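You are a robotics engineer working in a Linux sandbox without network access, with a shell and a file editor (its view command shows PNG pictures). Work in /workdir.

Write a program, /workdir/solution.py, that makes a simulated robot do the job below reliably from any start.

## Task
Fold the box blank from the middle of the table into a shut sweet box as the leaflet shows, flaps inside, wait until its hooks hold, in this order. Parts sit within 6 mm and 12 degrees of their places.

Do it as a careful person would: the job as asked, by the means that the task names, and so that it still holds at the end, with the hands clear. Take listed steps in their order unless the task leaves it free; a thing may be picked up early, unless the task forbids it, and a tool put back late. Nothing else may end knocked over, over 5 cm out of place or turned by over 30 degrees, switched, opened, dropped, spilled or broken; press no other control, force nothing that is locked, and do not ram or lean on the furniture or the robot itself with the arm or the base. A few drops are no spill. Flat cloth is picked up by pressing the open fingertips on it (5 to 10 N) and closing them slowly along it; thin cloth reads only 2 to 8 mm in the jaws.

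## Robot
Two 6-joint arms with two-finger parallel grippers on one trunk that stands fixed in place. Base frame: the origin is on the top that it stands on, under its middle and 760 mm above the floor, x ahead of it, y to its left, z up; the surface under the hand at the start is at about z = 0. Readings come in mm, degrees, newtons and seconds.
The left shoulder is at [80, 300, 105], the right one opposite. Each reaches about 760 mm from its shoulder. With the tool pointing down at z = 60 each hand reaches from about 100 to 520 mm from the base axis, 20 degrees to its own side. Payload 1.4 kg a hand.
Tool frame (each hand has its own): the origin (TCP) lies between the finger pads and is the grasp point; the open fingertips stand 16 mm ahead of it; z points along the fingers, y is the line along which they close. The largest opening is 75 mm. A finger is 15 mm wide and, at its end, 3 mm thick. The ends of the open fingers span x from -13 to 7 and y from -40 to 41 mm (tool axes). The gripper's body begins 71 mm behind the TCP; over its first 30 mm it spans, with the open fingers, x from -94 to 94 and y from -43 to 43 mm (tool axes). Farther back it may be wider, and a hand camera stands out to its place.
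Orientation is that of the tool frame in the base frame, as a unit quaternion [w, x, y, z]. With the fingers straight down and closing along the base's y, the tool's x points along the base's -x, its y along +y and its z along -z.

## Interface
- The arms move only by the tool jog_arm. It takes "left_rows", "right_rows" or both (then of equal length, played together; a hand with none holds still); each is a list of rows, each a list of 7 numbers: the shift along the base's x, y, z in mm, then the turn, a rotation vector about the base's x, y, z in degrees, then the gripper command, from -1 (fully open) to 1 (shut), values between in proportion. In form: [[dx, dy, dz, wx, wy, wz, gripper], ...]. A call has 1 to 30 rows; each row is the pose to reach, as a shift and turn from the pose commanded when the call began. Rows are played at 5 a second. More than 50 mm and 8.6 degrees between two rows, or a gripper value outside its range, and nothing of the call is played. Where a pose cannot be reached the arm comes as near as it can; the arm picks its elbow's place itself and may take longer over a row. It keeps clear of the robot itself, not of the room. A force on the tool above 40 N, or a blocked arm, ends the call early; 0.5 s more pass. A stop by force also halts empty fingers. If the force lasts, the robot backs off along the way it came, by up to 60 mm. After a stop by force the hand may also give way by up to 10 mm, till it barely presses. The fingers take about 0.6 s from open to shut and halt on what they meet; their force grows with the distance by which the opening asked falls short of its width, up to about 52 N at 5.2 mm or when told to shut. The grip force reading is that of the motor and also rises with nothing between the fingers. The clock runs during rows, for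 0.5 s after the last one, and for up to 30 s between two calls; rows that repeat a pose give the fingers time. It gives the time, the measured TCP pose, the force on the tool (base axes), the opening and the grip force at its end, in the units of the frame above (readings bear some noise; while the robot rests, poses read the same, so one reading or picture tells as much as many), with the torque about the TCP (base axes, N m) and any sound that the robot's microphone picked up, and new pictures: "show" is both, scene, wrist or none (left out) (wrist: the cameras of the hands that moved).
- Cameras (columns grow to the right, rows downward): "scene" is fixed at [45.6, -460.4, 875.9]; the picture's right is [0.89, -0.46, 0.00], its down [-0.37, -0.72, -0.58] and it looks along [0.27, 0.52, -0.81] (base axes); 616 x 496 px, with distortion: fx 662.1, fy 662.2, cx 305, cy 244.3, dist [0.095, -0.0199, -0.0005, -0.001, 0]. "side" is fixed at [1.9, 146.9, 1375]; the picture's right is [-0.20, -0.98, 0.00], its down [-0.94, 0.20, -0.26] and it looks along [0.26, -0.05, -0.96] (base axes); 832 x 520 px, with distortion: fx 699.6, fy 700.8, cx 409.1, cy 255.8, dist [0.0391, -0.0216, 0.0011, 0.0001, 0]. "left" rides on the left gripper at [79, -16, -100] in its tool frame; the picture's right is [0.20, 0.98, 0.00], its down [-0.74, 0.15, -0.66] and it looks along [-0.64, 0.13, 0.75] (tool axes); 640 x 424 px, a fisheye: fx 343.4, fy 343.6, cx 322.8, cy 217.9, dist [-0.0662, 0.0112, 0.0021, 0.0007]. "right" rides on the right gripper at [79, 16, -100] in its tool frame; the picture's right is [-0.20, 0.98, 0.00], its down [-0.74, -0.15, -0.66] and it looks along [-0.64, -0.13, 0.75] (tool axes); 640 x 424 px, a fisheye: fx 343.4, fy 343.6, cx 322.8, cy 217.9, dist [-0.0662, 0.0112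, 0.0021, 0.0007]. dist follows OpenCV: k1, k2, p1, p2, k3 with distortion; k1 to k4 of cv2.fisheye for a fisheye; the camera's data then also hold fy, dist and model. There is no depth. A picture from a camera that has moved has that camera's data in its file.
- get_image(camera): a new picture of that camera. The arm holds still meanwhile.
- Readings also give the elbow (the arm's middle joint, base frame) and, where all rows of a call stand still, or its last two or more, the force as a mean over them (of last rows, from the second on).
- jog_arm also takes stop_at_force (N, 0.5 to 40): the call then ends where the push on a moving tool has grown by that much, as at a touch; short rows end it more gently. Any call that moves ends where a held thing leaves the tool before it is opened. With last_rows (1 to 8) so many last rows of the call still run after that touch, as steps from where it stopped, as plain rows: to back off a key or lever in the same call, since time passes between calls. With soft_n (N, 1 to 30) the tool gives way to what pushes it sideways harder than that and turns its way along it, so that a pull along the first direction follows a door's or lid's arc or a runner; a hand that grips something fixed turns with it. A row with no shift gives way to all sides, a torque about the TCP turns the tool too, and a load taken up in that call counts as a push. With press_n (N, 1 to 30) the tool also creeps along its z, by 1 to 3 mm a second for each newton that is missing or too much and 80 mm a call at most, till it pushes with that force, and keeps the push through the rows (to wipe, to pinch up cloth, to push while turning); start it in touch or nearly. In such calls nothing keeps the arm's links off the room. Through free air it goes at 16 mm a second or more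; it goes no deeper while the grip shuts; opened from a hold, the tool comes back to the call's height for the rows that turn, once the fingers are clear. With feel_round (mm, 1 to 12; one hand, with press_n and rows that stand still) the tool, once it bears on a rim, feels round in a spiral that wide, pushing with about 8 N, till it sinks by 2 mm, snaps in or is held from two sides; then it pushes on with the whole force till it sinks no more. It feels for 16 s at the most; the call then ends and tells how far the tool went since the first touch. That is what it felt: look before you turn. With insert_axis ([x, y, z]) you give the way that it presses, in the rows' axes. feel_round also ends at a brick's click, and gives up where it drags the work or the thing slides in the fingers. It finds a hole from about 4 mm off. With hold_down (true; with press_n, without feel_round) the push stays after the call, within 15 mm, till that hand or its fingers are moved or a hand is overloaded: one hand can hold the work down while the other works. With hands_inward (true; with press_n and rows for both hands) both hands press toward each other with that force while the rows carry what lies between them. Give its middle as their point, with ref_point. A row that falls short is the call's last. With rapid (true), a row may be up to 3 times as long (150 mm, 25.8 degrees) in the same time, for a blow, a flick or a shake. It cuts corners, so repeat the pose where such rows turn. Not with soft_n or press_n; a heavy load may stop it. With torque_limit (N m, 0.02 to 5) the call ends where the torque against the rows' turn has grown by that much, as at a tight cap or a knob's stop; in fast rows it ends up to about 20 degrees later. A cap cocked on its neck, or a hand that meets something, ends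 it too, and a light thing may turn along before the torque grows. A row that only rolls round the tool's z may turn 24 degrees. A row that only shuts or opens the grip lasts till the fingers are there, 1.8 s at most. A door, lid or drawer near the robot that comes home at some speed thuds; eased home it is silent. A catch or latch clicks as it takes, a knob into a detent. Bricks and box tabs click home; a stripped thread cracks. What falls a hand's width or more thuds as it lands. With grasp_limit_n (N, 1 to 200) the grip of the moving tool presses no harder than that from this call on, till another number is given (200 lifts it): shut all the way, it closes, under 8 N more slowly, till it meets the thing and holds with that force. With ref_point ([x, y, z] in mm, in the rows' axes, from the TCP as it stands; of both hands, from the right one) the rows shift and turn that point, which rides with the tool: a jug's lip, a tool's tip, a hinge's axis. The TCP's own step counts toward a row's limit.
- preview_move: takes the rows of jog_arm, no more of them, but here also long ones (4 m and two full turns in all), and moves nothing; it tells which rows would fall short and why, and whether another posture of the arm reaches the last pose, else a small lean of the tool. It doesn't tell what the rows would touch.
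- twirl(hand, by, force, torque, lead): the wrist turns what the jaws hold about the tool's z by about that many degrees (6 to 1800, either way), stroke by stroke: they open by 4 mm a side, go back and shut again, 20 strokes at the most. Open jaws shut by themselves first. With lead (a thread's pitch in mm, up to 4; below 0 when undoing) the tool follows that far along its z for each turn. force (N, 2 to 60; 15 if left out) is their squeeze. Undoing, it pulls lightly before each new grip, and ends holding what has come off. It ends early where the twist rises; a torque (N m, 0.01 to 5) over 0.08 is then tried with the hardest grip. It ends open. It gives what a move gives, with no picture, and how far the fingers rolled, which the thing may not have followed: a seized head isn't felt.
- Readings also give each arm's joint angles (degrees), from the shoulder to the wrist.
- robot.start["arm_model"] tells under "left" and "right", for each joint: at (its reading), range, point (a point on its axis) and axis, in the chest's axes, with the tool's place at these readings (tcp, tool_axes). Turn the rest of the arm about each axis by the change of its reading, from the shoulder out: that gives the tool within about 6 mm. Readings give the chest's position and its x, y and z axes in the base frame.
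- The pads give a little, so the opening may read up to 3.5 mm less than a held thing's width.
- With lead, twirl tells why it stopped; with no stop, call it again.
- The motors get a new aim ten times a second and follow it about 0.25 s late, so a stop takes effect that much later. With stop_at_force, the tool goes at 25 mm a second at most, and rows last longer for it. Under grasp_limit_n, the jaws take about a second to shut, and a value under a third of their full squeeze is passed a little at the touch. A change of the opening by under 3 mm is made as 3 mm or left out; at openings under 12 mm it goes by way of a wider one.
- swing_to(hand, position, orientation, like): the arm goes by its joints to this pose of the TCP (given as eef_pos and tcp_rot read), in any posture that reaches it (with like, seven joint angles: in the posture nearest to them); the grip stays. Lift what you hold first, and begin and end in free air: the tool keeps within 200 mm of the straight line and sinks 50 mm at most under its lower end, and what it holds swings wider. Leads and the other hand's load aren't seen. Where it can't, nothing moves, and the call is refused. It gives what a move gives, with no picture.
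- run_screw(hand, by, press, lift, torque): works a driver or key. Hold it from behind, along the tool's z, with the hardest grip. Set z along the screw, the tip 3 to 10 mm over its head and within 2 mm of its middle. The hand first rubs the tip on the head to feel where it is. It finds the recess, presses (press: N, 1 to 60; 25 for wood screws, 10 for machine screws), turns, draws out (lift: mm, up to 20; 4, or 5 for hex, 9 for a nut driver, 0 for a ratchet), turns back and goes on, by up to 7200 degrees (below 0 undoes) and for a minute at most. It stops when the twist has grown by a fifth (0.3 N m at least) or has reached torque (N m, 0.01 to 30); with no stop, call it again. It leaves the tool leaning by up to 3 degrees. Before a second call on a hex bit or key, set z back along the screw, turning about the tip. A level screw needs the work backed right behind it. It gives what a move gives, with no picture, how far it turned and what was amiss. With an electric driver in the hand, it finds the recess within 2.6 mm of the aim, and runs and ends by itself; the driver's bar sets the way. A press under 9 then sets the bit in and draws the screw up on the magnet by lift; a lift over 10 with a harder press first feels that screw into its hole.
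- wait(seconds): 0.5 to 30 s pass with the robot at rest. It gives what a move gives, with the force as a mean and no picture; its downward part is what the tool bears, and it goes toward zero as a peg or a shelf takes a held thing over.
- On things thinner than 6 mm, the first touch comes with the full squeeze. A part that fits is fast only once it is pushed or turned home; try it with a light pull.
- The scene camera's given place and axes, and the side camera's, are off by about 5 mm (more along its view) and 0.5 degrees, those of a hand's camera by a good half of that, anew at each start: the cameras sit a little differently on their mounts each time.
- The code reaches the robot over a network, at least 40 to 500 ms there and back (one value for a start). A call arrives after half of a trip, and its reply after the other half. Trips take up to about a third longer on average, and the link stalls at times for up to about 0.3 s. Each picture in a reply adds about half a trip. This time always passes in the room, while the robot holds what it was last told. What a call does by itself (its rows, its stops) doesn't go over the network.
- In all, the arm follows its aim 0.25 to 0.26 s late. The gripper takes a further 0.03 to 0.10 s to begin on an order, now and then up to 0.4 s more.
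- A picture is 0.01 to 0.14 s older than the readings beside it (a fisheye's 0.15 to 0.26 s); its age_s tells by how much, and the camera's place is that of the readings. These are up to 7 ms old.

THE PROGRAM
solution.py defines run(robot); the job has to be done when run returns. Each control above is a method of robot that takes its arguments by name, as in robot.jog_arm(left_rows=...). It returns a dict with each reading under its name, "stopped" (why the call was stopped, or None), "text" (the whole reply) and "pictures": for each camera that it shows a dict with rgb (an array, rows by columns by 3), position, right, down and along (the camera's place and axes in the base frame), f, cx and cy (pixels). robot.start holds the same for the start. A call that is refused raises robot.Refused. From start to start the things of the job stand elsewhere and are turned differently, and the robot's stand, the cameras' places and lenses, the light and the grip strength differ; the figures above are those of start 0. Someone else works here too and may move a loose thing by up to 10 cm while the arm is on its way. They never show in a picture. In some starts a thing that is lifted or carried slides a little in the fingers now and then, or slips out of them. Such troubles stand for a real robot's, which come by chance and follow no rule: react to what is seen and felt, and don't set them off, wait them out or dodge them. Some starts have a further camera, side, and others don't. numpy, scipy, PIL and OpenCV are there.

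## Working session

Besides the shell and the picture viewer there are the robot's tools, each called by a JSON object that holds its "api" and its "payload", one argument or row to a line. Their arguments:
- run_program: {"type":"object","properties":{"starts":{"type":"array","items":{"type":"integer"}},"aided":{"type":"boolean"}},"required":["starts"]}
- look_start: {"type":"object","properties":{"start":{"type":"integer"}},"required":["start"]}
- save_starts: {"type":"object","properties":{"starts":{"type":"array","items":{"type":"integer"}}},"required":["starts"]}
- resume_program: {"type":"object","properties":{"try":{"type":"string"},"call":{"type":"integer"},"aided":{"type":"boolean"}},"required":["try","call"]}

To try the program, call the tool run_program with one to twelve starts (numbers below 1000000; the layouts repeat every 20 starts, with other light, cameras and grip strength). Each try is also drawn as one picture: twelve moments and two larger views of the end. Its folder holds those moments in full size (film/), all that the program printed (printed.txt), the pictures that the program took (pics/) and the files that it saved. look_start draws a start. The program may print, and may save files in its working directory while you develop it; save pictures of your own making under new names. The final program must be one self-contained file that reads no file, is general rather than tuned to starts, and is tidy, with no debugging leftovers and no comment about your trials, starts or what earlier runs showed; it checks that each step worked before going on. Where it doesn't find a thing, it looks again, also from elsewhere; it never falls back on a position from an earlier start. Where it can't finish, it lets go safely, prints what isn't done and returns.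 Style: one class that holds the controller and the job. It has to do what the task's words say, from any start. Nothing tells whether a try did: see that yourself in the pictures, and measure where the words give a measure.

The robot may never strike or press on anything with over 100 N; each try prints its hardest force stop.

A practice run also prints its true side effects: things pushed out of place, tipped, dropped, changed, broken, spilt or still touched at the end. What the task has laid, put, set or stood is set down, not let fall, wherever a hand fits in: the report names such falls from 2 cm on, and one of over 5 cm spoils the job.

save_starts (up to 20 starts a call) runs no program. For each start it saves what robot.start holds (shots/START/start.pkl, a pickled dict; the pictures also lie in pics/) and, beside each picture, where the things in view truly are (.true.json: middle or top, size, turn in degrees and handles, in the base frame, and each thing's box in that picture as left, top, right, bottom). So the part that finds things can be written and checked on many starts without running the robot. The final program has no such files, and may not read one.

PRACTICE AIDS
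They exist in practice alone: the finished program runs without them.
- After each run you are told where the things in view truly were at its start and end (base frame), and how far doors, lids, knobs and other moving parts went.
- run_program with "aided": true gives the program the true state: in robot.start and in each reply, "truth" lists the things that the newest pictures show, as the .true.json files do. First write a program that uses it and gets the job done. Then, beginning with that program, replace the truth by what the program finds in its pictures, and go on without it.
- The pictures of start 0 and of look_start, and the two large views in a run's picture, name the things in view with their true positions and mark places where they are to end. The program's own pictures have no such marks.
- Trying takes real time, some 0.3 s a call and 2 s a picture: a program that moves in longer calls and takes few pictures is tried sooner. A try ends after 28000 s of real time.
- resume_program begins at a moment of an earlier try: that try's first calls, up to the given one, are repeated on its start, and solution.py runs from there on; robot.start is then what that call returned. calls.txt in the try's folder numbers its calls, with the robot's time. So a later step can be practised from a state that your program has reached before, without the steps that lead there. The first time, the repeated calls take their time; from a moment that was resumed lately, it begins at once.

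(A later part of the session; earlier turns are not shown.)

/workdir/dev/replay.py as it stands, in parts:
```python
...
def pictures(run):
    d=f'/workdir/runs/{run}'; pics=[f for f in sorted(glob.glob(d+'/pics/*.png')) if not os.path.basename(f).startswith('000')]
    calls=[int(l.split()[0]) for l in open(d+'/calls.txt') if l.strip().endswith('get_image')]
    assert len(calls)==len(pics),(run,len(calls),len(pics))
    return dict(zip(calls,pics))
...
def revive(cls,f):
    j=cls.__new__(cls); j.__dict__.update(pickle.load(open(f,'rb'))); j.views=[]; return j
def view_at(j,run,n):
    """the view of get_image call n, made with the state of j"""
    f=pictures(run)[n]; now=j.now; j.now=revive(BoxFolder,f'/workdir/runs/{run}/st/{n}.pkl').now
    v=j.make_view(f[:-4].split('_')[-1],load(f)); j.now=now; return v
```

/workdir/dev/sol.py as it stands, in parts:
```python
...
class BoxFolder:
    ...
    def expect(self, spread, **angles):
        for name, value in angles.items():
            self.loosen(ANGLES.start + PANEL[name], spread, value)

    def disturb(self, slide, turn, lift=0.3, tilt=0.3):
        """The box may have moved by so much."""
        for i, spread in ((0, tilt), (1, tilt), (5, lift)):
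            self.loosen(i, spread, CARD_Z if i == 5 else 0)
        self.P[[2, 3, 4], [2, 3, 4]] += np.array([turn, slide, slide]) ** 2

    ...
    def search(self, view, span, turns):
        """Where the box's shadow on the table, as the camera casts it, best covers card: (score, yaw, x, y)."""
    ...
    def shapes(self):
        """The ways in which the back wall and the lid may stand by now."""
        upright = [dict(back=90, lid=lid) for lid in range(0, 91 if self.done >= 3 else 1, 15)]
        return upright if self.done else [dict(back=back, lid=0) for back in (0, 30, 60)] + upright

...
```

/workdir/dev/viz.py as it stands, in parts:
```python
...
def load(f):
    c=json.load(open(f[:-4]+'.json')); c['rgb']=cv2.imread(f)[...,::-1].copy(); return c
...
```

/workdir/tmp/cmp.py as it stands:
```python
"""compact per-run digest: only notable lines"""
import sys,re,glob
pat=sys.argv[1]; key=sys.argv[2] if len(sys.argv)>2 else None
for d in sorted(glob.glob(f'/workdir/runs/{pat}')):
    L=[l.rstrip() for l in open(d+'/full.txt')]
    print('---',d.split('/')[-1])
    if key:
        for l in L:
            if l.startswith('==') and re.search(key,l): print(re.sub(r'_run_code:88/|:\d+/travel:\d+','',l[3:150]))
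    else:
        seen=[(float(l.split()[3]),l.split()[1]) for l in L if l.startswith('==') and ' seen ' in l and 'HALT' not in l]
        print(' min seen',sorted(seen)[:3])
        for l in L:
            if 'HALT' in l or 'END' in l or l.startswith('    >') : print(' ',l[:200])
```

{"api": "run_program", "payload": {
  "starts": [502,505,509,511,514,517],
  "aided": true
}}

```text
start 502: the program ran to its end; ended at 709 s after 334 calls; force stops 0; side effects: none; picture: runs/046_start502/film.png
truly, at the start (base frame, mm): box blank middle [340.0, -10.0, 1.0], turned -81.0 degrees; far lid corner tab middle [409.0, 224.0, 14.0], turned to 16.0 degrees (shut 90.0, open 0.0); far front hook tab middle [476.0, 342.0, 26.0], turned to 20.0 degrees (shut 90.0, open 0.0); far front hook tab middle [405.0, 400.0, 12.0], turned to -0.0 degrees (shut 90.0, open 0.0); front wall middle [392.0, 408.0, 20.0], turned to 13.0 degrees (shut 90.0, open 0.0); near lid corner tab middle [384.0, 395.0, 2.0], turned to 0.0 degrees (shut 90.0, open 0.0); near lid corner tab middle [393.0, 399.0, 3.0], turned to 0.0 degrees (shut 90.0, open 0.0); mobile phone middle [361.0, -378.0, 5.0], turned -93.0 degrees; near lid corner tab middle [350.0, 392.0, 1.0], turned to 0.0 degrees (shut 90.0, open 0.0); near lid corner tab middle [387.0, 410.0, 4.0], turned to 0.0 degrees (shut 90.0, open 0.0); tuck flap middle [306.0, 210.0, 9.0], turned to 34.0 degrees (shut 90.0, open 0.0); far lid side flap middle [417.0, 161.0, 11.0], turned to 33.9 degrees (shut 90.0, open 0.0); far end wall middle [528.0, 396.0, 25.0], turned to 22.0 degrees (shut 90.0, open 0.0); front wall middle [372.0, 462.0, 14.0], turned to -0.0 degrees (shut 90.0, open 0.0); box blank middle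 [442.0, 468.0, 16.0], turned -130.0 degrees; lid middle [316.0, 145.0, 1.0], turned to 1.0 degrees (shut 90.0, open 0.0)
truly, at the end (base frame, mm): box blank middle [274.0, -21.0, 1.0], turned 179.0 degrees; far front hook tab middle [476.0, 342.0, 26.0], turned to 20.0 degrees (shut 90.0, open 0.0); mobile phone middle [361.0, -378.0, 5.0], turned -93.0 degrees; front wall middle [392.0, 408.0, 20.0], turned to 13.0 degrees (shut 90.0, open 0.0); near lid corner tab middle [384.0, 395.0, 2.0], turned to 0.0 degrees (shut 90.0, open 0.0); near lid corner tab middle [350.0, 392.0, 1.0], turned to 0.0 degrees (shut 90.0, open 0.0); far end wall middle [528.0, 396.0, 25.0], turned to 22.0 degrees (shut 90.0, open 0.0); front wall middle [372.0, 462.0, 14.0], turned to -0.0 degrees (shut 90.0, open 0.0); box blank middle [442.0, 468.0, 16.0], turned -130.0 degrees; near front hook tab middle [314.0, 478.0, 30.0], turned to 36.0 degrees (shut 90.0, open 0.0); front wall middle [333.0, 481.0, 12.0], turned to -0.1 degrees (shut 90.0, open 0.0); tuck flap middle [321.0, 478.0, 2.0], turned to 0.0 degrees (shut 90.0, open 0.0); box blank middle [427.0, 519.0, 15.0], turned -134.0 degrees; tuck flap middle [302.0, 484.0, 1.0], turned to 0.0 degrees (shut 90.0, open 0.0); far back hook tab middle [573.0, 458.0, 23.0], turned to 22.0 degrees (shut 90.0, open 0.0); box blank middle [394.0, 532.0, 14.0], turned -140.0 degrees
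truly, parts that move: far lid corner tab turns from 90 (shut) to 0 (open) degrees: 16 at the start, 15.1 to 116.3 on the way, 89 at the end; far front hook tab turns from 90 (shut) to 0 (open) degrees: 20 at the start, 20 to 20 on the way, 20 at the end; far front hook tab turns from 90 (shut) to 0 (open) degrees: -0 at the start, -0 to -0 on the way, -0 at the end; front wall turns from 90 (shut) to 0 (open) degrees: 13 at the start, 13 to 13 on the way, 13 at the end; near lid corner tab turns from 90 (shut) to 0 (open) degrees: 0 at the start, 0 to 0 on the way, 0 at the end; near lid corner tab turns from 90 (shut) to 0 (open) degrees: 0 at the start, 0 to 0 on the way, 0 at the end; near lid corner tab turns from 90 (shut) to 0 (open) degrees: 0 at the start, 0 to 0 on the way, 0 at the end; near lid corner tab turns from 90 (shut) to 0 (open) degrees: 0 at the start, 0 to 0 on the way, 0 at the end
Could not fold the side flaps: INJECTED.
Could not lower the lid: INJECTED.
Could not tuck the lid in: INJECTED.
The box is folded and shut.

start 505: the program ran to its end; ended at 754 s after 343 calls; force stops 0; side effects: none; picture: runs/046_start505/film.png
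truly, at the start (base frame, mm): box blank middle [290.0, -10.0, 1.0], turned -81.0 degrees; far front hook tab middle [426.0, 342.0, 26.0], turned to 20.0 degrees (shut 90.0, open 0.0); far lid corner tab middle [359.0, 224.0, 14.0], turned to 16.0 degrees (shut 90.0, open 0.0); far front hook tab middle [355.0, 400.0, 12.0], turned to -0.0 degrees (shut 90.0, open 0.0); far end wall middle [478.0, 396.0, 25.0], turned to 22.0 degrees (shut 90.0, open 0.0); front wall middle [342.0, 408.0, 20.0], turned to 13.0 degrees (shut 90.0, open 0.0); near lid corner tab middle [343.0, 399.0, 3.0], turned to 0.0 degrees (shut 90.0, open 0.0); near lid corner tab middle [334.0, 395.0, 2.0], turned to 0.0 degrees (shut 90.0, open 0.0); mobile phone middle [311.0, -378.0, 5.0], turned -93.0 degrees; near lid corner tab middle [337.0, 410.0, 4.0], turned to 0.0 degrees (shut 90.0, open 0.0); far lid side flap middle [367.0, 161.0, 11.0], turned to 33.9 degrees (shut 90.0, open 0.0); near lid corner tab middle [300.0, 392.0, 1.0], turned to 0.0 degrees (shut 90.0, open 0.0); box blank middle [392.0, 468.0, 16.0], turned -130.0 degrees; tuck flap middle [256.0, 210.0, 9.0], turned to 34.0 degrees (shut 90.0, open 0.0); near lid side flap middle [603.0, -261.0, 139.0], turned to 88.7 degrees (shut 90.0, open 0.0); front wall middle [322.0, 462.0, 14.0], turned to -0.0 degrees (shut 90.0, open 0.0)
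truly, at the end (base frame, mm): box blank middle [265.0, -29.0, 1.0], turned -177.0 degrees; far front hook tab middle [426.0, 342.0, 26.0], turned to 20.0 degrees (shut 90.0, open 0.0); mobile phone middle [311.0, -378.0, 5.0], turned -93.0 degrees; far front hook tab middle [355.0, 400.0, 12.0], turned to -0.0 degrees (shut 90.0, open 0.0); far end wall middle [478.0, 396.0, 25.0], turned to 22.0 degrees (shut 90.0, open 0.0); front wall middle [342.0, 408.0, 20.0], turned to 13.0 degrees (shut 90.0, open 0.0); phone side key middle [326.0, -417.0, 5.0], slid to -0.0 (shut 0.0, open 1.0); near lid corner tab middle [343.0, 399.0, 3.0], turned to 0.0 degrees (shut 90.0, open 0.0); near lid corner tab middle [334.0, 395.0, 2.0], turned to 0.0 degrees (shut 90.0, open 0.0); near lid corner tab middle [337.0, 410.0, 4.0], turned to 0.0 degrees (shut 90.0, open 0.0); near lid corner tab middle [300.0, 392.0, 1.0], turned to 0.0 degrees (shut 90.0, open 0.0); box blank middle [392.0, 468.0, 16.0], turned -130.0 degrees; front wall middle [322.0, 462.0, 14.0], turned to -0.0 degrees (shut 90.0, open 0.0); far back hook tab middle [523.0, 458.0, 23.0], turned to 22.0 degrees (shut 90.0, open 0.0); near lid side flap middle [599.0, -431.0, 138.0], turned to 88.7 degrees (shut 90.0, open 0.0); near lid side flap middle [603.0, -261.0, 139.0], turned to 88.7 degrees (shut 90.0, open 0.0)
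truly, parts that move: far front hook tab turns from 90 (shut) to 0 (open) degrees: 20 at the start, 20 to 20 on the way, 20 at the end; far lid corner tab turns from 90 (shut) to 0 (open) degrees: 16 at the start, 14.7 to 117.8 on the way, 89 at the end; far front hook tab turns from 90 (shut) to 0 (open) degrees: -0 at the start, -0 to -0 on the way, -0 at the end; far end wall turns from 90 (shut) to 0 (open) degrees: 22 at the start, 22 to 90.4 on the way, 22 at the end; front wall turns from 90 (shut) to 0 (open) degrees: 13 at the start, 13 to 13 on the way, 13 at the end; near lid corner tab turns from 90 (shut) to 0 (open) degrees: 0 at the start, 0 to 0 on the way, 0 at the end; near lid corner tab turns from 90 (shut) to 0 (open) degrees: 0 at the start, 0 to 0 on the way, 0 at the end; near lid corner tab turns from 90 (shut) to 0 (open) degrees: 0 at the start, 0 to 0 on the way, 0 at the end
Could not raise the walls: INJECTED.
Could not fold the right corner tab: INJECTED.
Could not lower the lid: INJECTED.
The box is folded and shut.

start 509: the program ran to its end; ended at 586 s after 304 calls; force stops 0; side effects: none; picture: runs/046_start509/film.png
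truly, at the start (base frame, mm): box blank middle [290.0, -10.0, 1.0], turned -81.0 degrees; far front hook tab middle [426.0, 342.0, 26.0], turned to 20.0 degrees (shut 90.0, open 0.0); far lid corner tab middle [359.0, 224.0, 14.0], turned to 16.0 degrees (shut 90.0, open 0.0); far front hook tab middle [355.0, 400.0, 12.0], turned to -0.0 degrees (shut 90.0, open 0.0); far end wall middle [478.0, 396.0, 25.0], turned to 22.0 degrees (shut 90.0, open 0.0); front wall middle [342.0, 408.0, 20.0], turned to 13.0 degrees (shut 90.0, open 0.0); mobile phone middle [311.0, -378.0, 5.0], turned -93.0 degrees; near lid corner tab middle [343.0, 399.0, 3.0], turned to 0.0 degrees (shut 90.0, open 0.0); near lid corner tab middle [334.0, 395.0, 2.0], turned to 0.0 degrees (shut 90.0, open 0.0); near lid corner tab middle [337.0, 410.0, 4.0], turned to 0.0 degrees (shut 90.0, open 0.0); far lid side flap middle [367.0, 161.0, 11.0], turned to 33.9 degrees (shut 90.0, open 0.0); near lid corner tab middle [300.0, 392.0, 1.0], turned to 0.0 degrees (shut 90.0, open 0.0); tuck flap middle [256.0, 210.0, 9.0], turned to 34.0 degrees (shut 90.0, open 0.0); box blank middle [392.0, 468.0, 16.0], turned -130.0 degrees; near lid side flap middle [603.0, -261.0, 139.0], turned to 88.7 degrees (shut 90.0, open 0.0); front wall middle [322.0, 462.0, 14.0], turned to -0.0 degrees (shut 90.0, open 0.0)
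truly, at the end (base frame, mm): box blank middle [269.0, -14.0, 1.0], turned -180.0 degrees; far front hook tab middle [426.0, 342.0, 26.0], turned to 20.0 degrees (shut 90.0, open 0.0); far front hook tab middle [355.0, 400.0, 12.0], turned to -0.0 degrees (shut 90.0, open 0.0); far end wall middle [478.0, 396.0, 25.0], turned to 22.0 degrees (shut 90.0, open 0.0); front wall middle [342.0, 408.0, 20.0], turned to 13.0 degrees (shut 90.0, open 0.0); mobile phone middle [311.0, -378.0, 5.0], turned -93.0 degrees; near lid corner tab middle [343.0, 399.0, 3.0], turned to 0.0 degrees (shut 90.0, open 0.0); phone side key middle [326.0, -417.0, 5.0], slid to -0.0 (shut 0.0, open 1.0); near lid corner tab middle [334.0, 395.0, 2.0], turned to 0.0 degrees (shut 90.0, open 0.0); near lid corner tab middle [337.0, 410.0, 4.0], turned to 0.0 degrees (shut 90.0, open 0.0); near lid corner tab middle [300.0, 392.0, 1.0], turned to 0.0 degrees (shut 90.0, open 0.0); box blank middle [392.0, 468.0, 16.0], turned -130.0 degrees; front wall middle [322.0, 462.0, 14.0], turned to -0.0 degrees (shut 90.0, open 0.0); far back hook tab middle [523.0, 458.0, 23.0], turned to 22.0 degrees (shut 90.0, open 0.0); near lid side flap middle [603.0, -261.0, 139.0], turned to 88.7 degrees (shut 90.0, open 0.0); near lid side flap middle [599.0, -431.0, 138.0], turned to 88.7 degrees (shut 90.0, open 0.0)
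truly, parts that move: far front hook tab turns from 90 (shut) to 0 (open) degrees: 20 at the start, 20 to 20 on the way, 20 at the end; far lid corner tab turns from 90 (shut) to 0 (open) degrees: 16 at the start, 14.9 to 116 on the way, 89 at the end; far front hook tab turns from 90 (shut) to 0 (open) degrees: -0 at the start, -0 to -0 on the way, -0 at the end; far end wall turns from 90 (shut) to 0 (open) degrees: 22 at the start, 22 to 90.5 on the way, 22 at the end; front wall turns from 90 (shut) to 0 (open) degrees: 13 at the start, 13 to 13 on the way, 13 at the end; near lid corner tab turns from 90 (shut) to 0 (open) degrees: 0 at the start, 0 to 0 on the way, 0 at the end; near lid corner tab turns from 90 (shut) to 0 (open) degrees: 0 at the start, 0 to 0 on the way, 0 at the end; near lid corner tab turns from 90 (shut) to 0 (open) degrees: 0 at the start, 0 to 0 on the way, 0 at the end
Could not fold the right corner tab: INJECTED.
Could not fold the left corner tab: INJECTED.
The box is folded and shut.

start 511: the program ran to its end; ended at 663 s after 312 calls; force stops 0; side effects: none; picture: runs/046_start511/film.png
truly, at the start (base frame, mm): box blank middle [290.0, -10.0, 1.0], turned -81.0 degrees; far front hook tab middle [426.0, 342.0, 26.0], turned to 20.0 degrees (shut 90.0, open 0.0); far lid corner tab middle [359.0, 224.0, 14.0], turned to 16.0 degrees (shut 90.0, open 0.0); far end wall middle [478.0, 396.0, 25.0], turned to 22.0 degrees (shut 90.0, open 0.0); front wall middle [342.0, 408.0, 20.0], turned to 13.0 degrees (shut 90.0, open 0.0); near lid corner tab middle [343.0, 399.0, 3.0], turned to 0.0 degrees (shut 90.0, open 0.0); mobile phone middle [311.0, -378.0, 5.0], turned -93.0 degrees; near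 lid corner tab middle [334.0, 395.0, 2.0], turned to 0.0 degrees (shut 90.0, open 0.0); near lid corner tab middle [337.0, 410.0, 4.0], turned to 0.0 degrees (shut 90.0, open 0.0); far lid side flap middle [367.0, 161.0, 11.0], turned to 33.9 degrees (shut 90.0, open 0.0); near lid corner tab middle [300.0, 392.0, 1.0], turned to 0.0 degrees (shut 90.0, open 0.0); box blank middle [392.0, 468.0, 16.0], turned -130.0 degrees; tuck flap middle [256.0, 210.0, 9.0], turned to 34.0 degrees (shut 90.0, open 0.0); near lid side flap middle [603.0, -261.0, 139.0], turned to 88.7 degrees (shut 90.0, open 0.0); front wall middle [322.0, 462.0, 14.0], turned to -0.0 degrees (shut 90.0, open 0.0); far lid side flap middle [616.0, -240.0, 84.0], turned to 88.7 degrees (shut 90.0, open 0.0)
truly, at the end (base frame, mm): box blank middle [271.0, -10.0, 1.0], turned 179.0 degrees; far front hook tab middle [426.0, 342.0, 26.0], turned to 20.0 degrees (shut 90.0, open 0.0); front wall middle [342.0, 408.0, 20.0], turned to 13.0 degrees (shut 90.0, open 0.0); far end wall middle [478.0, 396.0, 25.0], turned to 22.0 degrees (shut 90.0, open 0.0); mobile phone middle [311.0, -378.0, 5.0], turned -93.0 degrees; box blank middle [392.0, 468.0, 16.0], turned -130.0 degrees; front wall middle [322.0, 462.0, 14.0], turned to -0.0 degrees (shut 90.0, open 0.0); far back hook tab middle [523.0, 458.0, 23.0], turned to 22.0 degrees (shut 90.0, open 0.0); near lid side flap middle [603.0, -261.0, 139.0], turned to 88.7 degrees (shut 90.0, open 0.0); near front hook tab middle [264.0, 478.0, 30.0], turned to 36.0 degrees (shut 90.0, open 0.0); front wall middle [283.0, 481.0, 12.0], turned to -0.1 degrees (shut 90.0, open 0.0); box blank middle [377.0, 519.0, 15.0], turned -134.0 degrees; tuck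 flap middle [271.0, 478.0, 2.0], turned to 0.0 degrees (shut 90.0, open 0.0); back wall middle [443.0, 528.0, 17.0], turned to -0.7 degrees (shut 90.0, open 0.0); near end wall middle [504.0, 491.0, 1.0], turned to 0.0 degrees (shut 90.0, open 0.0); box blank middle [344.0, 532.0, 14.0], turned -140.0 degrees
truly, parts that move: far front hook tab turns from 90 (shut) to 0 (open) degrees: 20 at the start, 0.9 to 90.6 on the way, 20 at the end; far lid corner tab turns from 90 (shut) to 0 (open) degrees: 16 at the start, 15 to 115.3 on the way, 89 at the end; far end wall turns from 90 (shut) to 0 (open) degrees: 22 at the start, 22 to 89.9 on the way, 22 at the end; front wall turns from 90 (shut) to 0 (open) degrees: 13 at the start, 13 to 13 on the way, 13 at the end; near lid corner tab turns from 90 (shut) to 0 (open) degrees: 0 at the start, 0 to 0 on the way, 0 at the end; near lid corner tab turns from 90 (shut) to 0 (open) degrees: 0 at the start, 0 to 0 on the way, 0 at the end; near lid corner tab turns from 90 (shut) to 0 (open) degrees: 0 at the start, 0 to 0 on the way, 0 at the end; far lid side flap turns from 90 (shut) to 0 (open) degrees: 33.9 at the start, 33.9 to 33.9 on the way, 33.9 at the end
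Could not hook the right end: INJECTED.
Could not fold the tuck flap: INJECTED.
Could not tuck the lid in: INJECTED.
The box is folded and shut.

start 514: the program ran to its end; ended at 607 s after 294 calls; force stops 0; side effects: none; picture: runs/046_start514/film.png
truly, at the start (base frame, mm): box blank middle [340.0, -10.0, 1.0], turned -81.0 degrees; far lid corner tab middle [409.0, 224.0, 14.0], turned to 16.0 degrees (shut 90.0, open 0.0); far front hook tab middle [476.0, 342.0, 26.0], turned to 20.0 degrees (shut 90.0, open 0.0); mobile phone middle [361.0, -378.0, 5.0], turned -93.0 degrees; front wall middle [392.0, 408.0, 20.0], turned to 13.0 degrees (shut 90.0, open 0.0); far front hook tab middle [405.0, 400.0, 12.0], turned to -0.0 degrees (shut 90.0, open 0.0); near lid corner tab middle [384.0, 395.0, 2.0], turned to 0.0 degrees (shut 90.0, open 0.0); near lid corner tab middle [393.0, 399.0, 3.0], turned to 0.0 degrees (shut 90.0, open 0.0); near lid corner tab middle [350.0, 392.0, 1.0], turned to 0.0 degrees (shut 90.0, open 0.0); near lid corner tab middle [387.0, 410.0, 4.0], turned to 0.0 degrees (shut 90.0, open 0.0); tuck flap middle [306.0, 210.0, 9.0], turned to 34.0 degrees (shut 90.0, open 0.0); far lid side flap middle [417.0, 161.0, 11.0], turned to 33.9 degrees (shut 90.0, open 0.0); far end wall middle [528.0, 396.0, 25.0], turned to 22.0 degrees (shut 90.0, open 0.0); front wall middle [372.0, 462.0, 14.0], turned to -0.0 degrees (shut 90.0, open 0.0); box blank middle [442.0, 468.0, 16.0], turned -130.0 degrees; lid middle [316.0, 145.0, 1.0], turned to 1.0 degrees (shut 90.0, open 0.0)
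truly, at the end (base frame, mm): box blank middle [262.0, -13.0, 1.0], turned -180.0 degrees; far front hook tab middle [476.0, 342.0, 26.0], turned to 20.0 degrees (shut 90.0, open 0.0); mobile phone middle [361.0, -378.0, 5.0], turned -93.0 degrees; front wall middle [392.0, 408.0, 20.0], turned to 13.0 degrees (shut 90.0, open 0.0); far front hook tab middle [405.0, 400.0, 12.0], turned to -0.0 degrees (shut 90.0, open 0.0); near lid corner tab middle [384.0, 395.0, 2.0], turned to 0.0 degrees (shut 90.0, open 0.0); near lid corner tab middle [393.0, 399.0, 3.0], turned to 0.0 degrees (shut 90.0, open 0.0); near lid corner tab middle [387.0, 410.0, 4.0], turned to 0.0 degrees (shut 90.0, open 0.0); near lid corner tab middle [350.0, 392.0, 1.0], turned to 0.0 degrees (shut 90.0, open 0.0); front wall middle [372.0, 462.0, 14.0], turned to -0.0 degrees (shut 90.0, open 0.0); far end wall middle [528.0, 396.0, 25.0], turned to 22.0 degrees (shut 90.0, open 0.0); box blank middle [442.0, 468.0, 16.0], turned -130.0 degrees; near front hook tab middle [314.0, 478.0, 30.0], turned to 36.0 degrees (shut 90.0, open 0.0); front wall middle [333.0, 481.0, 12.0], turned to -0.1 degrees (shut 90.0, open 0.0); tuck flap middle [321.0, 478.0, 2.0], turned to 0.0 degrees (shut 90.0, open 0.0); tuck flap middle [302.0, 484.0, 1.0], turned to 0.0 degrees (shut 90.0, open 0.0)
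truly, parts that move: far lid corner tab turns from 90 (shut) to 0 (open) degrees: 16 at the start, 15 to 116.1 on the way, 89 at the end; far front hook tab turns from 90 (shut) to 0 (open) degrees: 20 at the start, 20 to 20 on the way, 20 at the end; front wall turns from 90 (shut) to 0 (open) degrees: 13 at the start, 13 to 13 on the way, 13 at the end; far front hook tab turns from 90 (shut) to 0 (open) degrees: -0 at the start, -0 to -0 on the way, -0 at the end; near lid corner tab turns from 90 (shut) to 0 (open) degrees: 0 at the start, 0 to 0 on the way, 0 at the end; near lid corner tab turns from 90 (shut) to 0 (open) degrees: 0 at the start, 0 to 0 on the way, 0 at the end; near lid corner tab turns from 90 (shut) to 0 (open) degrees: 0 at the start, 0 to 0 on the way, 0 at the end; near lid corner tab turns from 90 (shut) to 0 (open) degrees: 0 at the start, 0 to 0 on the way, 0 at the end
Could not raise the walls: INJECTED.
Could not hook the right end: INJECTED.
The box is folded and shut.

start 517: the program ran to its end; ended at 549 s after 256 calls; force stops 0; side effects: none; picture: runs/046_start517/film.png
truly, at the start (base frame, mm): box blank middle [290.0, -10.0, 1.0], turned -81.0 degrees; far front hook tab middle [426.0, 342.0, 26.0], turned to 20.0 degrees (shut 90.0, open 0.0); far lid corner tab middle [359.0, 224.0, 14.0], turned to 16.0 degrees (shut 90.0, open 0.0); far front hook tab middle [401.0, 389.0, 14.0], turned to -0.1 degrees (shut 90.0, open 0.0); far front hook tab middle [355.0, 400.0, 12.0], turned to -0.0 degrees (shut 90.0, open 0.0); far end wall middle [478.0, 396.0, 25.0], turned to 22.0 degrees (shut 90.0, open 0.0); front wall middle [342.0, 408.0, 20.0], turned to 13.0 degrees (shut 90.0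, open 0.0); near lid corner tab middle [343.0, 399.0, 3.0], turned to 0.0 degrees (shut 90.0, open 0.0); near lid corner tab middle [334.0, 395.0, 2.0], turned to 0.0 degrees (shut 90.0, open 0.0); near lid corner tab middle [337.0, 410.0, 4.0], turned to 0.0 degrees (shut 90.0, open 0.0); far lid side flap middle [367.0, 161.0, 11.0], turned to 33.9 degrees (shut 90.0, open 0.0); mobile phone middle [311.0, -378.0, 5.0], turned -93.0 degrees; near lid corner tab middle [300.0, 392.0, 1.0], turned to 0.0 degrees (shut 90.0, open 0.0); phone side key middle [326.0, -417.0, 5.0], slid to -0.0 (shut 0.0, open 1.0); box blank middle [392.0, 468.0, 16.0], turned -130.0 degrees; tuck flap middle [256.0, 210.0, 9.0], turned to 34.0 degrees (shut 90.0, open 0.0)
truly, at the end (base frame, mm): box blank middle [295.0, 6.0, 1.0], turned 179.0 degrees; far front hook tab middle [426.0, 342.0, 26.0], turned to 20.0 degrees (shut 90.0, open 0.0); far front hook tab middle [401.0, 389.0, 14.0], turned to -0.1 degrees (shut 90.0, open 0.0); far end wall middle [478.0, 396.0, 25.0], turned to 22.0 degrees (shut 90.0, open 0.0); far front hook tab middle [355.0, 400.0, 12.0], turned to -0.0 degrees (shut 90.0, open 0.0); front wall middle [342.0, 408.0, 20.0], turned to 13.0 degrees (shut 90.0, open 0.0); mobile phone middle [311.0, -378.0, 5.0], turned -93.0 degrees; near lid corner tab middle [343.0, 399.0, 3.0], turned to 0.0 degrees (shut 90.0, open 0.0); near lid corner tab middle [334.0, 395.0, 2.0], turned to 0.0 degrees (shut 90.0, open 0.0); phone side key middle [326.0, -417.0, 5.0], slid to -0.0 (shut 0.0, open 1.0); near lid corner tab middle [337.0, 410.0, 4.0], turned to 0.0 degrees (shut 90.0, open 0.0); box blank middle [392.0, 468.0, 16.0], turned -130.0 degrees; near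 lid corner tab middle [300.0, 392.0, 1.0], turned to 0.0 degrees (shut 90.0, open 0.0); near lid side flap middle [603.0, -261.0, 139.0], turned to 88.7 degrees (shut 90.0, open 0.0); far back hook tab middle [523.0, 458.0, 23.0], turned to 22.0 degrees (shut 90.0, open 0.0); front wall middle [322.0, 462.0, 14.0], turned to -0.0 degrees (shut 90.0, open 0.0)
truly, parts that move: far front hook tab turns from 90 (shut) to 0 (open) degrees: 20 at the start, 20 to 20 on the way, 20 at the end; far lid corner tab turns from 90 (shut) to 0 (open) degrees: 16 at the start, 14.3 to 115.9 on the way, 89 at the end; far front hook tab turns from 90 (shut) to 0 (open) degrees: -0.1 at the start, -0.1 to -0.1 on the way, -0.1 at the end; far front hook tab turns from 90 (shut) to 0 (open) degrees: -0 at the start, -0 to -0 on the way, -0 at the end; far end wall turns from 90 (shut) to 0 (open) degrees: 22 at the start, 22 to 90.6 on the way, 22 at the end; front wall turns from 90 (shut) to 0 (open) degrees: 13 at the start, 13 to 90.3 on the way, 13 at the end; near lid corner tab turns from 90 (shut) to 0 (open) degrees: 0 at the start, 0 to 0 on the way, 0 at the end; near lid corner tab turns from 90 (shut) to 0 (open) degrees: 0 at the start, 0 to 0 on the way, 0 at the end
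Could not shut the lid: INJECTED.
The box is folded and shut.
```

```bash
cd /workdir && cp dev/sol.py solution.py && python tmp/cmp.py '046*'; python tmp/cmp.py '046*' 'HALT|FOUND|PLAN'
```

```text
--- 046_start502
 min seen [(0.04, '#306'), (0.07, '#12'), (0.55, '#127')]
      > heard: thud, thud
      > heard: thud
      > heard: thud, thud
      > heard: thud
      > heard: thud
      > heard: thud
      > heard: thud
      > heard: thud
      > heard: thud
      > heard: thud
      > heard: thud
      > heard: thud
      > heard: thud
      > heard: thud
      > heard: thud
      > heard: thud
      > heard: thud, thud, thud, thud
  == #200 HALT step 6: INJECTED
      > heard: thud, thud, thud, thud
      > heard: thud, thud, thud, thud
      > heard: thud, thud, thud, thud
  == #258 HALT step 7: INJECTED
      > heard: thud
  == #286 HALT step 8: INJECTED
      > heard: thud, thud
  == END cornerR=89 tuck=86 sideR=89 lid=92 bhookR=89 cornerL=89 front=89 fhookR=89 endR=90 back=90 endL=90 fhookL=89 bhookL=88 sideL=89
--- 046_start505
 min seen [(0.65, '#288'), (0.69, '#268'), (0.72, '#185')]
      > heard: thud, thud
      > heard: thud
  == #72 HALT step 0: INJECTED
      > heard: thud, thud
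      > heard: thud
      > heard: thud
      > heard: thud
      > heard: thud
      > heard: thud
      > heard: thud
      > heard: thud
      > heard: thud
      > heard: thud
      > heard: thud
      > heard: thud
      > heard: thud
  == #224 HALT step 3: INJECTED
      > heard: thud
      > heard: thud
      > heard: thud
      > heard: thud
      > heard: thud
      > heard: thud
      > heard: thud, thud, thud, thud
      > heard: thud, thud, thud, thud
  == #292 HALT step 7: INJECTED
      > left hand out of reach, approached as far as the arm can: row 6 (row 6: the arm would meet the robot's body; short by 6.0 mm and 0.0 degrees)
      > heard: thud
      > heard: thud, thud
  == END cornerR=89 sideR=89 tuck=84 cornerL=89 sideL=89 lid=94 bhookL=89 back=90 bhookR=89 fhookL=89 endL=90 front=89 fhookR=89 endR=90
--- 046_start509
 min seen [(0.66, '#212'), (0.66, '#265'), (0.69, '#220')]
      > heard: thud, thud
      > heard: thud
      > heard: thud, thud
      > heard: thud
      > heard: thud
      > heard: thud
      > heard: thud
      > heard: thud
      > heard: thud
      > heard: thud
      > heard: thud
  == #154 HALT step 3: INJECTED
      > heard: thud
      > heard: thud
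  == #189 HALT step 4: INJECTED
      > heard: thud
      > heard: thud
      > heard: thud, thud, thud, thud
      > heard: thud, thud, thud, thud
      > heard: thud
      > heard: thud, thud
  == END cornerR=89 sideR=89 tuck=85 cornerL=89 sideL=89 lid=93 bhookL=88 back=90 bhookR=89 endL=90 fhookL=89 front=89 fhookR=89 endR=90
--- 046_start511
 min seen [(0.67, '#117'), (0.68, '#160'), (0.68, '#259')]
      > heard: thud, thud
      > heard: thud, thud
      > heard: thud
      > heard: thud
      > heard: thud
      > heard: thud
  == #135 HALT step 2: INJECTED
      > heard: thud
      > heard: thud
      > heard: thud
      > heard: thud
      > heard: thud
      > heard: thud
  == #215 HALT step 5: INJECTED
      > heard: thud
      > heard: thud, thud, thud, thud
      > heard: thud, thud, thud, thud
      > heard: thud
  == #274 HALT step 8: INJECTED
      > heard: thud, thud
  == END cornerR=89 sideR=89 tuck=85 cornerL=89 sideL=89 lid=93 bhookL=88 back=90 endL=90 bhookR=89 fhookL=89 front=89 fhookR=89 endR=90
--- 046_start514
 min seen [(0.67, '#255'), (0.75, '#128'), (0.75, '#235')]
  == #54 HALT step 0: INJECTED
      > heard: thud, thud
      > heard: thud
      > heard: thud, thud
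      > heard: thud
      > heard: thud
      > heard: thud
      > heard: thud
      > heard: thud
  == #154 HALT step 2: INJECTED
      > heard: thud
      > heard: thud
      > heard: thud
      > heard: thud
      > heard: thud
      > heard: thud
      > heard: thud
      > heard: thud
      > heard: thud
      > heard: thud, thud, thud, thud
      > heard: thud, thud, thud, thud
      > heard: thud
      > heard: thud, thud
  == END cornerR=89 tuck=84 sideR=89 lid=94 cornerL=89 sideL=89 bhookL=88 back=90 bhookR=89 endL=90 front=89 fhookR=89 fhookL=89 endR=90
--- 046_start517
 min seen [(0.63, '#195'), (0.7, '#117'), (0.73, '#175')]
      > heard: thud, thud
      > heard: thud
      > heard: thud, thud
      > heard: thud
      > heard: thud
      > heard: thud
      > heard: thud
      > heard: thud
      > heard: thud
      > heard: thud
      > heard: thud
      > heard: thud
      > heard: thud
      > heard: thud
      > heard: thud
      > heard: thud
      > heard: thud
      > heard: thud, thud, thud, thud
      > heard: thud, thud, thud, thud
      > heard: thud
      > heard: thud, thud
  == #220 HALT step 9: INJECTED
  == END cornerR=89 sideR=89 tuck=85 cornerL=89 lid=93 sideL=89 bhookL=88 back=90 bhookR=89 fhookL=89 endL=90 front=89 fhookR=89 endR=90
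--- 046_start502
PLAN {7: 4, 6: 4, 8: 8}
#22 FOUND done=0 [  9.9 333.7 -10.8]
#200 HALT step 6: INJECTED
#220 FOUND done=6 [-68.7 228.3 -12.1]
#258 HALT step 7: INJECTED
#278 FOUND done=8 [-90.2 267.  -11.1]
#286 HALT step 8: INJECTED
#316 FOUND done=9 [-89.9 267.9 -11.4]
--- 046_start505
PLAN {0: 19, 3: 5, 7: 4}
#12 FOUND done=0 [ 10.  295.7  -7. ]
#72 HALT step 0: INJECTED
#92 FOUND done=0 [-98.6 257.3  -6. ]
#224 HALT step 3: INJECTED
#242 FOUND done=3 [-87.7 273.1 -16.4]
#292 HALT step 7: INJECTED
#312 FOUND done=8 [-86.  272.9 -16.8]
--- 046_start509
PLAN {3: 3, 4: 3, 5: 9}
#12 FOUND done=0 [  9.2 291.5 -11.3]
#154 HALT step 3: INJECTED
#173 FOUND done=3 [-88.  280.1 -11.6]
#189 HALT step 4: INJECTED
#208 FOUND done=4 [-87.2 283.7 -14.4]
--- 046_start511
PLAN {2: 14, 5: 3, 8: 7}
#12 FOUND done=0 [  7.7 297.6 -13.6]
#135 HALT step 2: INJECTED
#155 FOUND done=2 [-90.5 273.7 -10.2]
#215 HALT step 5: INJECTED
#235 FOUND done=5 [-90.1 276.9 -11.9]
#274 HALT step 8: INJECTED
#294 FOUND done=9 [-90.7 278.4 -12.2]
--- 046_start514
PLAN {2: 9, 5: 8, 0: 4}
#12 FOUND done=0 [  9.  350.5 -10.4]
#54 HALT step 0: INJECTED
#74 FOUND done=0 [-89.9 267.6 -16.4]
#154 HALT step 2: INJECTED
#173 FOUND done=2 [-91.9 267.3  -7.9]
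--- 046_start517
PLAN {8: 11, 9: 4, 0: 31}
#12 FOUND done=0 [ 10.3 282.1 -12.7]
#220 HALT step 9: INJECTED
#238 FOUND done=9 [-91.  281.9   9.1]
```

```bash
cd /workdir && grep -nE "^#(12|22|306|316) look" runs/046_start502/full.txt | cut -c1-330; ls runs/046_start502/pics | head -30; ls runs/046_start502/ov | head; ls runs/046_start502/ov | tail -22
```

```text
10:#12 look ('left', 'right', 'left', 'right') share 0.07 pose [ -0.   -0.  -83.9 415.3 116.1   1.2] true [340.0, -10.0, 1.0] front=43(52)? back=96(-1) lid=24? tuck=46(34)? endR=32(24)? fhookR=34(10)? bhookR=30(24)? sideR=32(34)? cornerR=28(16)? endL=54 fhookL=42(20)? bhookL=52? sideL=27? cornerL=30? 23.2s
20:#22 look ('left', 'right', 'left', 'right') share 0.79 pose [ -0.    0.1   9.9 333.7 -10.8   1.2] true [340.0, -10.0, 1.0] front=53(52) back=-2(-1) lid=1(1) tuck=31(34) endR=23 fhookR=20(10)? bhookR=23 sideR=32(34) cornerR=17(16) endL=38(38) fhookL=21(20) bhookL=61(62) sideL=31(32) cornerL=42(42) 31.2s
461:#306 look ('left', 'right', 'left', 'right') share 0.04 pose [   0.     0.  -193.1  223.1 -114.9    1.2] true [274.0, -21.0, 1.0] front=90(89) back=90(90) lid=87(80)? tuck=20(94)? endR=90(90) fhookR=90(89) bhookR=90 sideR=88(89)? cornerR=88(89)? endL=90(90) fhookL=90(89) bhookL=90(88) sideL=89(88)? cornerL=89(89)? 2.2s
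471:#316 look ('left', 'right', 'left', 'right') share 0.58 pose [  0.2   0.  -89.9 267.9 -11.4   1.2] true [274.0, -21.0, 1.0] front=90(89) back=89(90) lid=80(80) tuck=100(94) endR=90(90) fhookR=90(89) bhookR=90(89) sideR=91(89)? cornerR=91(89) endL=90(90) fhookL=90(89) bhookL=90(88) sideL=85(88) cornerL=82(89) 4.1s
000_left.json
000_left.png
000_right.json
000_right.png
000_scene.json
000_scene.png
000_side.json
000_side.png
002_scene.json
002_scene.png
007_left.json
007_left.png
008_right.json
008_right.png
013_left.json
013_left.png
014_right.json
014_right.png
019_left.json
019_left.png
020_right.json
020_right.png
025_left.json
025_left.png
026_right.json
026_right.png
031_right.json
031_right.png
041_right.json
041_right.png
012_0left.jpg
012_1right.jpg
012_2left.jpg
012_3right.jpg
022_0left.jpg
022_1right.jpg
022_2left.jpg
022_3right.jpg
026_0right.jpg
034_0right.jpg
242_2left.jpg
242_3right.jpg
247_0left.jpg
247_1right.jpg
254_0left.jpg
254_1right.jpg
278_0left.jpg
278_1right.jpg
278_2left.jpg
278_3right.jpg
306_0left.jpg
306_1right.jpg
306_2left.jpg
306_3right.jpg
316_0left.jpg
316_1right.jpg
316_2left.jpg
316_3right.jpg
331_0left.jpg
331_1right.jpg
331_2left.jpg
331_3right.jpg
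```

```bash
cd /workdir && cat dev/replay.py
```

```text
"""offline replay of the looks of a run"""
import re,os
from harness import *
def pictures(run):
    d=f'/workdir/runs/{run}'; pics=[f for f in sorted(glob.glob(d+'/pics/*.png')) if not os.path.basename(f).startswith('000')]
    calls=[int(l.split()[0]) for l in open(d+'/calls.txt') if l.strip().endswith('get_image')]
    assert len(calls)==len(pics),(run,len(calls),len(pics))
    return dict(zip(calls,pics))
def looks(run):
    """yields (n, cams, picture files, state before, state after, log line)"""
    d=f'/workdir/runs/{run}'; pics=pictures(run)
    for l in open(d+'/full.txt'):
        m=re.match(r'#(\d+) look \((.*?)\) share',l)
        if not m: continue
        n=int(m.group(1)); cams=re.findall(r'\w+',m.group(2))[-2:]; fs=[pics[n-len(cams)+1+i] for i in range(len(cams))]
        assert all(c in f for c,f in zip(cams,fs)),(cams,fs)
        yield n,cams,fs,f'{d}/st/{n-1}.pkl',f'{d}/st/{n}.pkl',l
def revive(cls,f):
    j=cls.__new__(cls); j.__dict__.update(pickle.load(open(f,'rb'))); j.views=[]; return j
def view_at(j,run,n):
    """the view of get_image call n, made with the state of j"""
    f=pictures(run)[n]; now=j.now; j.now=revive(BoxFolder,f'/workdir/runs/{run}/st/{n}.pkl').now
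    v=j.make_view(f[:-4].split('_')[-1],load(f)); j.now=now; return v
```

```bash
cd /workdir && cat > tmp/sp.py <<'EOF'
import sys; sys.path.insert(0,'/workdir/dev')
from replay import *
run=sys.argv[1]
j=revive(BoxFolder,f'runs/{run}/st/0.pkl'); pics=pictures(run); n=sorted(pics)[0]
v=view_at(j,run,n)
rgb=v['cam']['rgb']; ev=((v['evidence']+1)*127).astype(np.uint8)
cv2.imwrite('tmp/sp.png',np.hstack([rgb[...,::-1],cv2.cvtColor(ev,cv2.COLOR_GRAY2BGR)]))
j.disturb(15,5)
for sh in j.shapes():
    j.expect(3,**sh); print(sh,np.round(j.search(v,220,range(-180,180,6))))
EOF
python tmp/sp.py 046_start502
```

```text
{'back': 0, 'lid': 0} [ 997. -114.  439.  138.]
{'back': 30, 'lid': 0} [1117.  -78.  445.  129.]
{'back': 60, 'lid': 0} [932. -24. 514. 174.]
{'back': 90, 'lid': 0} [974. -12. 529. 135.]
```

View /workdir/tmp/sp.png

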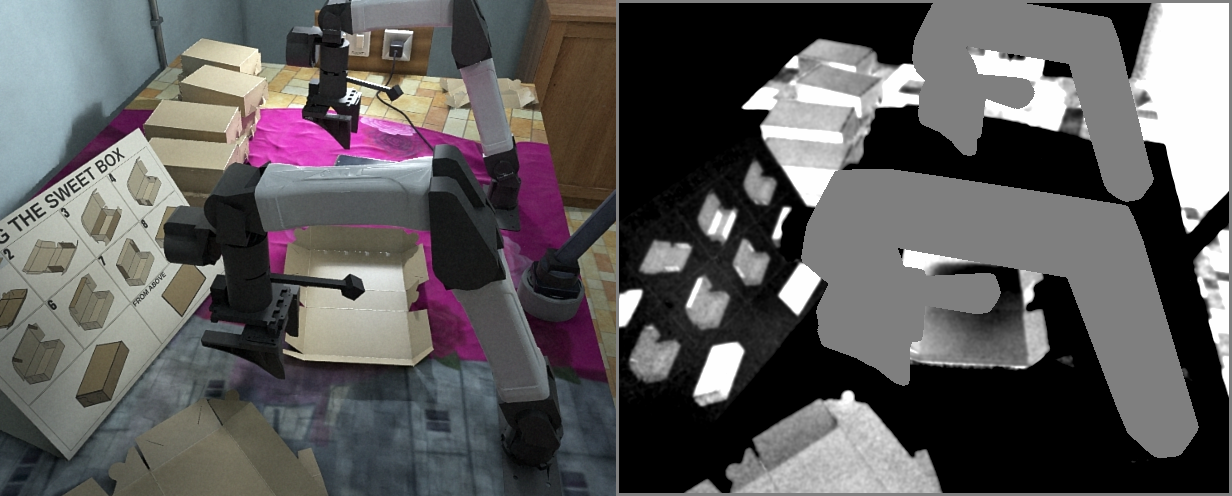

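```bash
cd /workdir && ls shots | tr '\n' ' '; python - <<'EOF'
import glob,json,os
for d in sorted(glob.glob('shots/*'),key=lambda d:int(d.split('/')[1])):
    fs=glob.glob(d+'/pics/*.true.json'); b=None
    for f in fs:
        t=json.load(open(f)); t=t if isinstance(t,list) else t.get('things',t)
        for x in t:
            if isinstance(x,dict) and x.get('name')=='box blank' and abs(x['centre'][1])<200 and x['centre'][0]<450: b=x
    sc=json.load(open(d+'/pics/000_scene.json'))
    print(d, b and (b['centre'],b['yaw']), [round(v) for v in sc['position']], os.path.exists(d+'/pics/000_side.png'))
EOF
```

```text
0 1 10 11 12 13 14 15 16 17 18 19 2 3 4 5 6 7 8 9 shots/0 ([290.0, -10.0, 1.0], -81.0) [46, -460, 876] True
shots/1 ([290.0, -60.0, 1.0], -81.0) [977, -232, 698] True
shots/2 ([340.0, -10.0, 1.0], -81.0) [-146, -301, 851] True
shots/3 ([290.0, -10.0, 1.0], -81.0) [809, -184, 912] True
shots/4 ([290.0, -110.0, 1.0], -81.0) [955, -49, 749] True
shots/5 ([290.0, -10.0, 1.0], -81.0) [47, -469, 880] True
shots/6 ([290.0, -10.0, 1.0], -81.0) [-62, -376, 900] True
shots/7 ([290.0, -10.0, 1.0], -81.0) [-120, -510, 745] True
shots/8 ([290.0, -110.0, 1.0], -81.0) [839, -134, 822] True
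shots/9 ([290.0, -10.0, 1.0], -81.0) [14, -453, 863] True
shots/10 ([290.0, -10.0, 1.0], -81.0) [714, -406, 819] True
shots/11 ([290.0, -10.0, 1.0], -81.0) [-366, -785, 799] True
shots/12 ([340.0, -60.0, 1.0], -81.0) [-197, -546, 1130] True
shots/13 ([290.0, -110.0, 1.0], -81.0) [835, 299, 743] True
shots/14 ([340.0, -10.0, 1.0], -81.0) [-35, -461, 818] True
shots/15 ([290.0, -10.0, 1.0], -81.0) [-17, -459, 856] True
shots/16 ([340.0, -10.0, 1.0], -81.0) [-190, -484, 1173] True
shots/17 ([290.0, -10.0, 1.0], -81.0) [927, -408, 634] True
shots/18 ([290.0, -10.0, 1.0], -81.0) [-59, -412, 867] True
shots/19 ([290.0, -10.0, 1.0], -81.0) [928, -24, 805] True
```

{"api": "save_starts", "payload": {
  "starts": [600,601,602,603,604,605,606,607,608,609,610,611,612,613,614,615,616,617,618,619]
}}

```text
shots/600: start.pkl, pics/000_scene.true.json, pics/000_right.true.json, pics/000_left.true.json, pics/000_side.true.json
shots/601: start.pkl, pics/000_scene.true.json, pics/000_right.true.json, pics/000_left.true.json, pics/000_side.true.json
shots/602: start.pkl, pics/000_scene.true.json, pics/000_right.true.json, pics/000_left.true.json, pics/000_side.true.json
shots/603: start.pkl, pics/000_scene.true.json, pics/000_right.true.json, pics/000_left.true.json, pics/000_side.true.json
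shots/604: start.pkl, pics/000_scene.true.json, pics/000_right.true.json, pics/000_left.true.json, pics/000_side.true.json
shots/605: start.pkl, pics/000_scene.true.json, pics/000_right.true.json, pics/000_left.true.json, pics/000_side.true.json
shots/606: start.pkl, pics/000_scene.true.json, pics/000_right.true.json, pics/000_left.true.json, pics/000_side.true.json
shots/607: start.pkl, pics/000_scene.true.json, pics/000_right.true.json, pics/000_left.true.json, pics/000_side.true.json
shots/608: start.pkl, pics/000_scene.true.json, pics/000_right.true.json, pics/000_left.true.json, pics/000_side.true.json
shots/609: start.pkl, pics/000_scene.true.json, pics/000_right.true.json, pics/000_left.true.json, pics/000_side.true.json
shots/610: start.pkl, pics/000_scene.true.json, pics/000_right.true.json, pics/000_left.true.json, pics/000_side.true.json
shots/611: start.pkl, pics/000_scene.true.json, pics/000_right.true.json, pics/000_left.true.json, pics/000_side.true.json
shots/612: start.pkl, pics/000_scene.true.json, pics/000_right.true.json, pics/000_left.true.json, pics/000_side.true.json
shots/613: start.pkl, pics/000_scene.true.json, pics/000_right.true.json, pics/000_left.true.json, pics/000_side.true.json
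shots/614: start.pkl, pics/000_scene.true.json, pics/000_right.true.json, pics/000_left.true.json, pics/000_side.true.json
shots/615: start.pkl, pics/000_scene.true.json, pics/000_right.true.json, pics/000_left.true.json, pics/000_side.true.json
shots/616: start.pkl, pics/000_scene.true.json, pics/000_right.true.json, pics/000_left.true.json, pics/000_side.true.json
shots/617: start.pkl, pics/000_scene.true.json, pics/000_right.true.json, pics/000_left.true.json, pics/000_side.true.json
shots/618: start.pkl, pics/000_scene.true.json, pics/000_right.true.json, pics/000_left.true.json, pics/000_side.true.json
shots/619: start.pkl, pics/000_scene.true.json, pics/000_right.true.json, pics/000_left.true.json, pics/000_side.true.json
```

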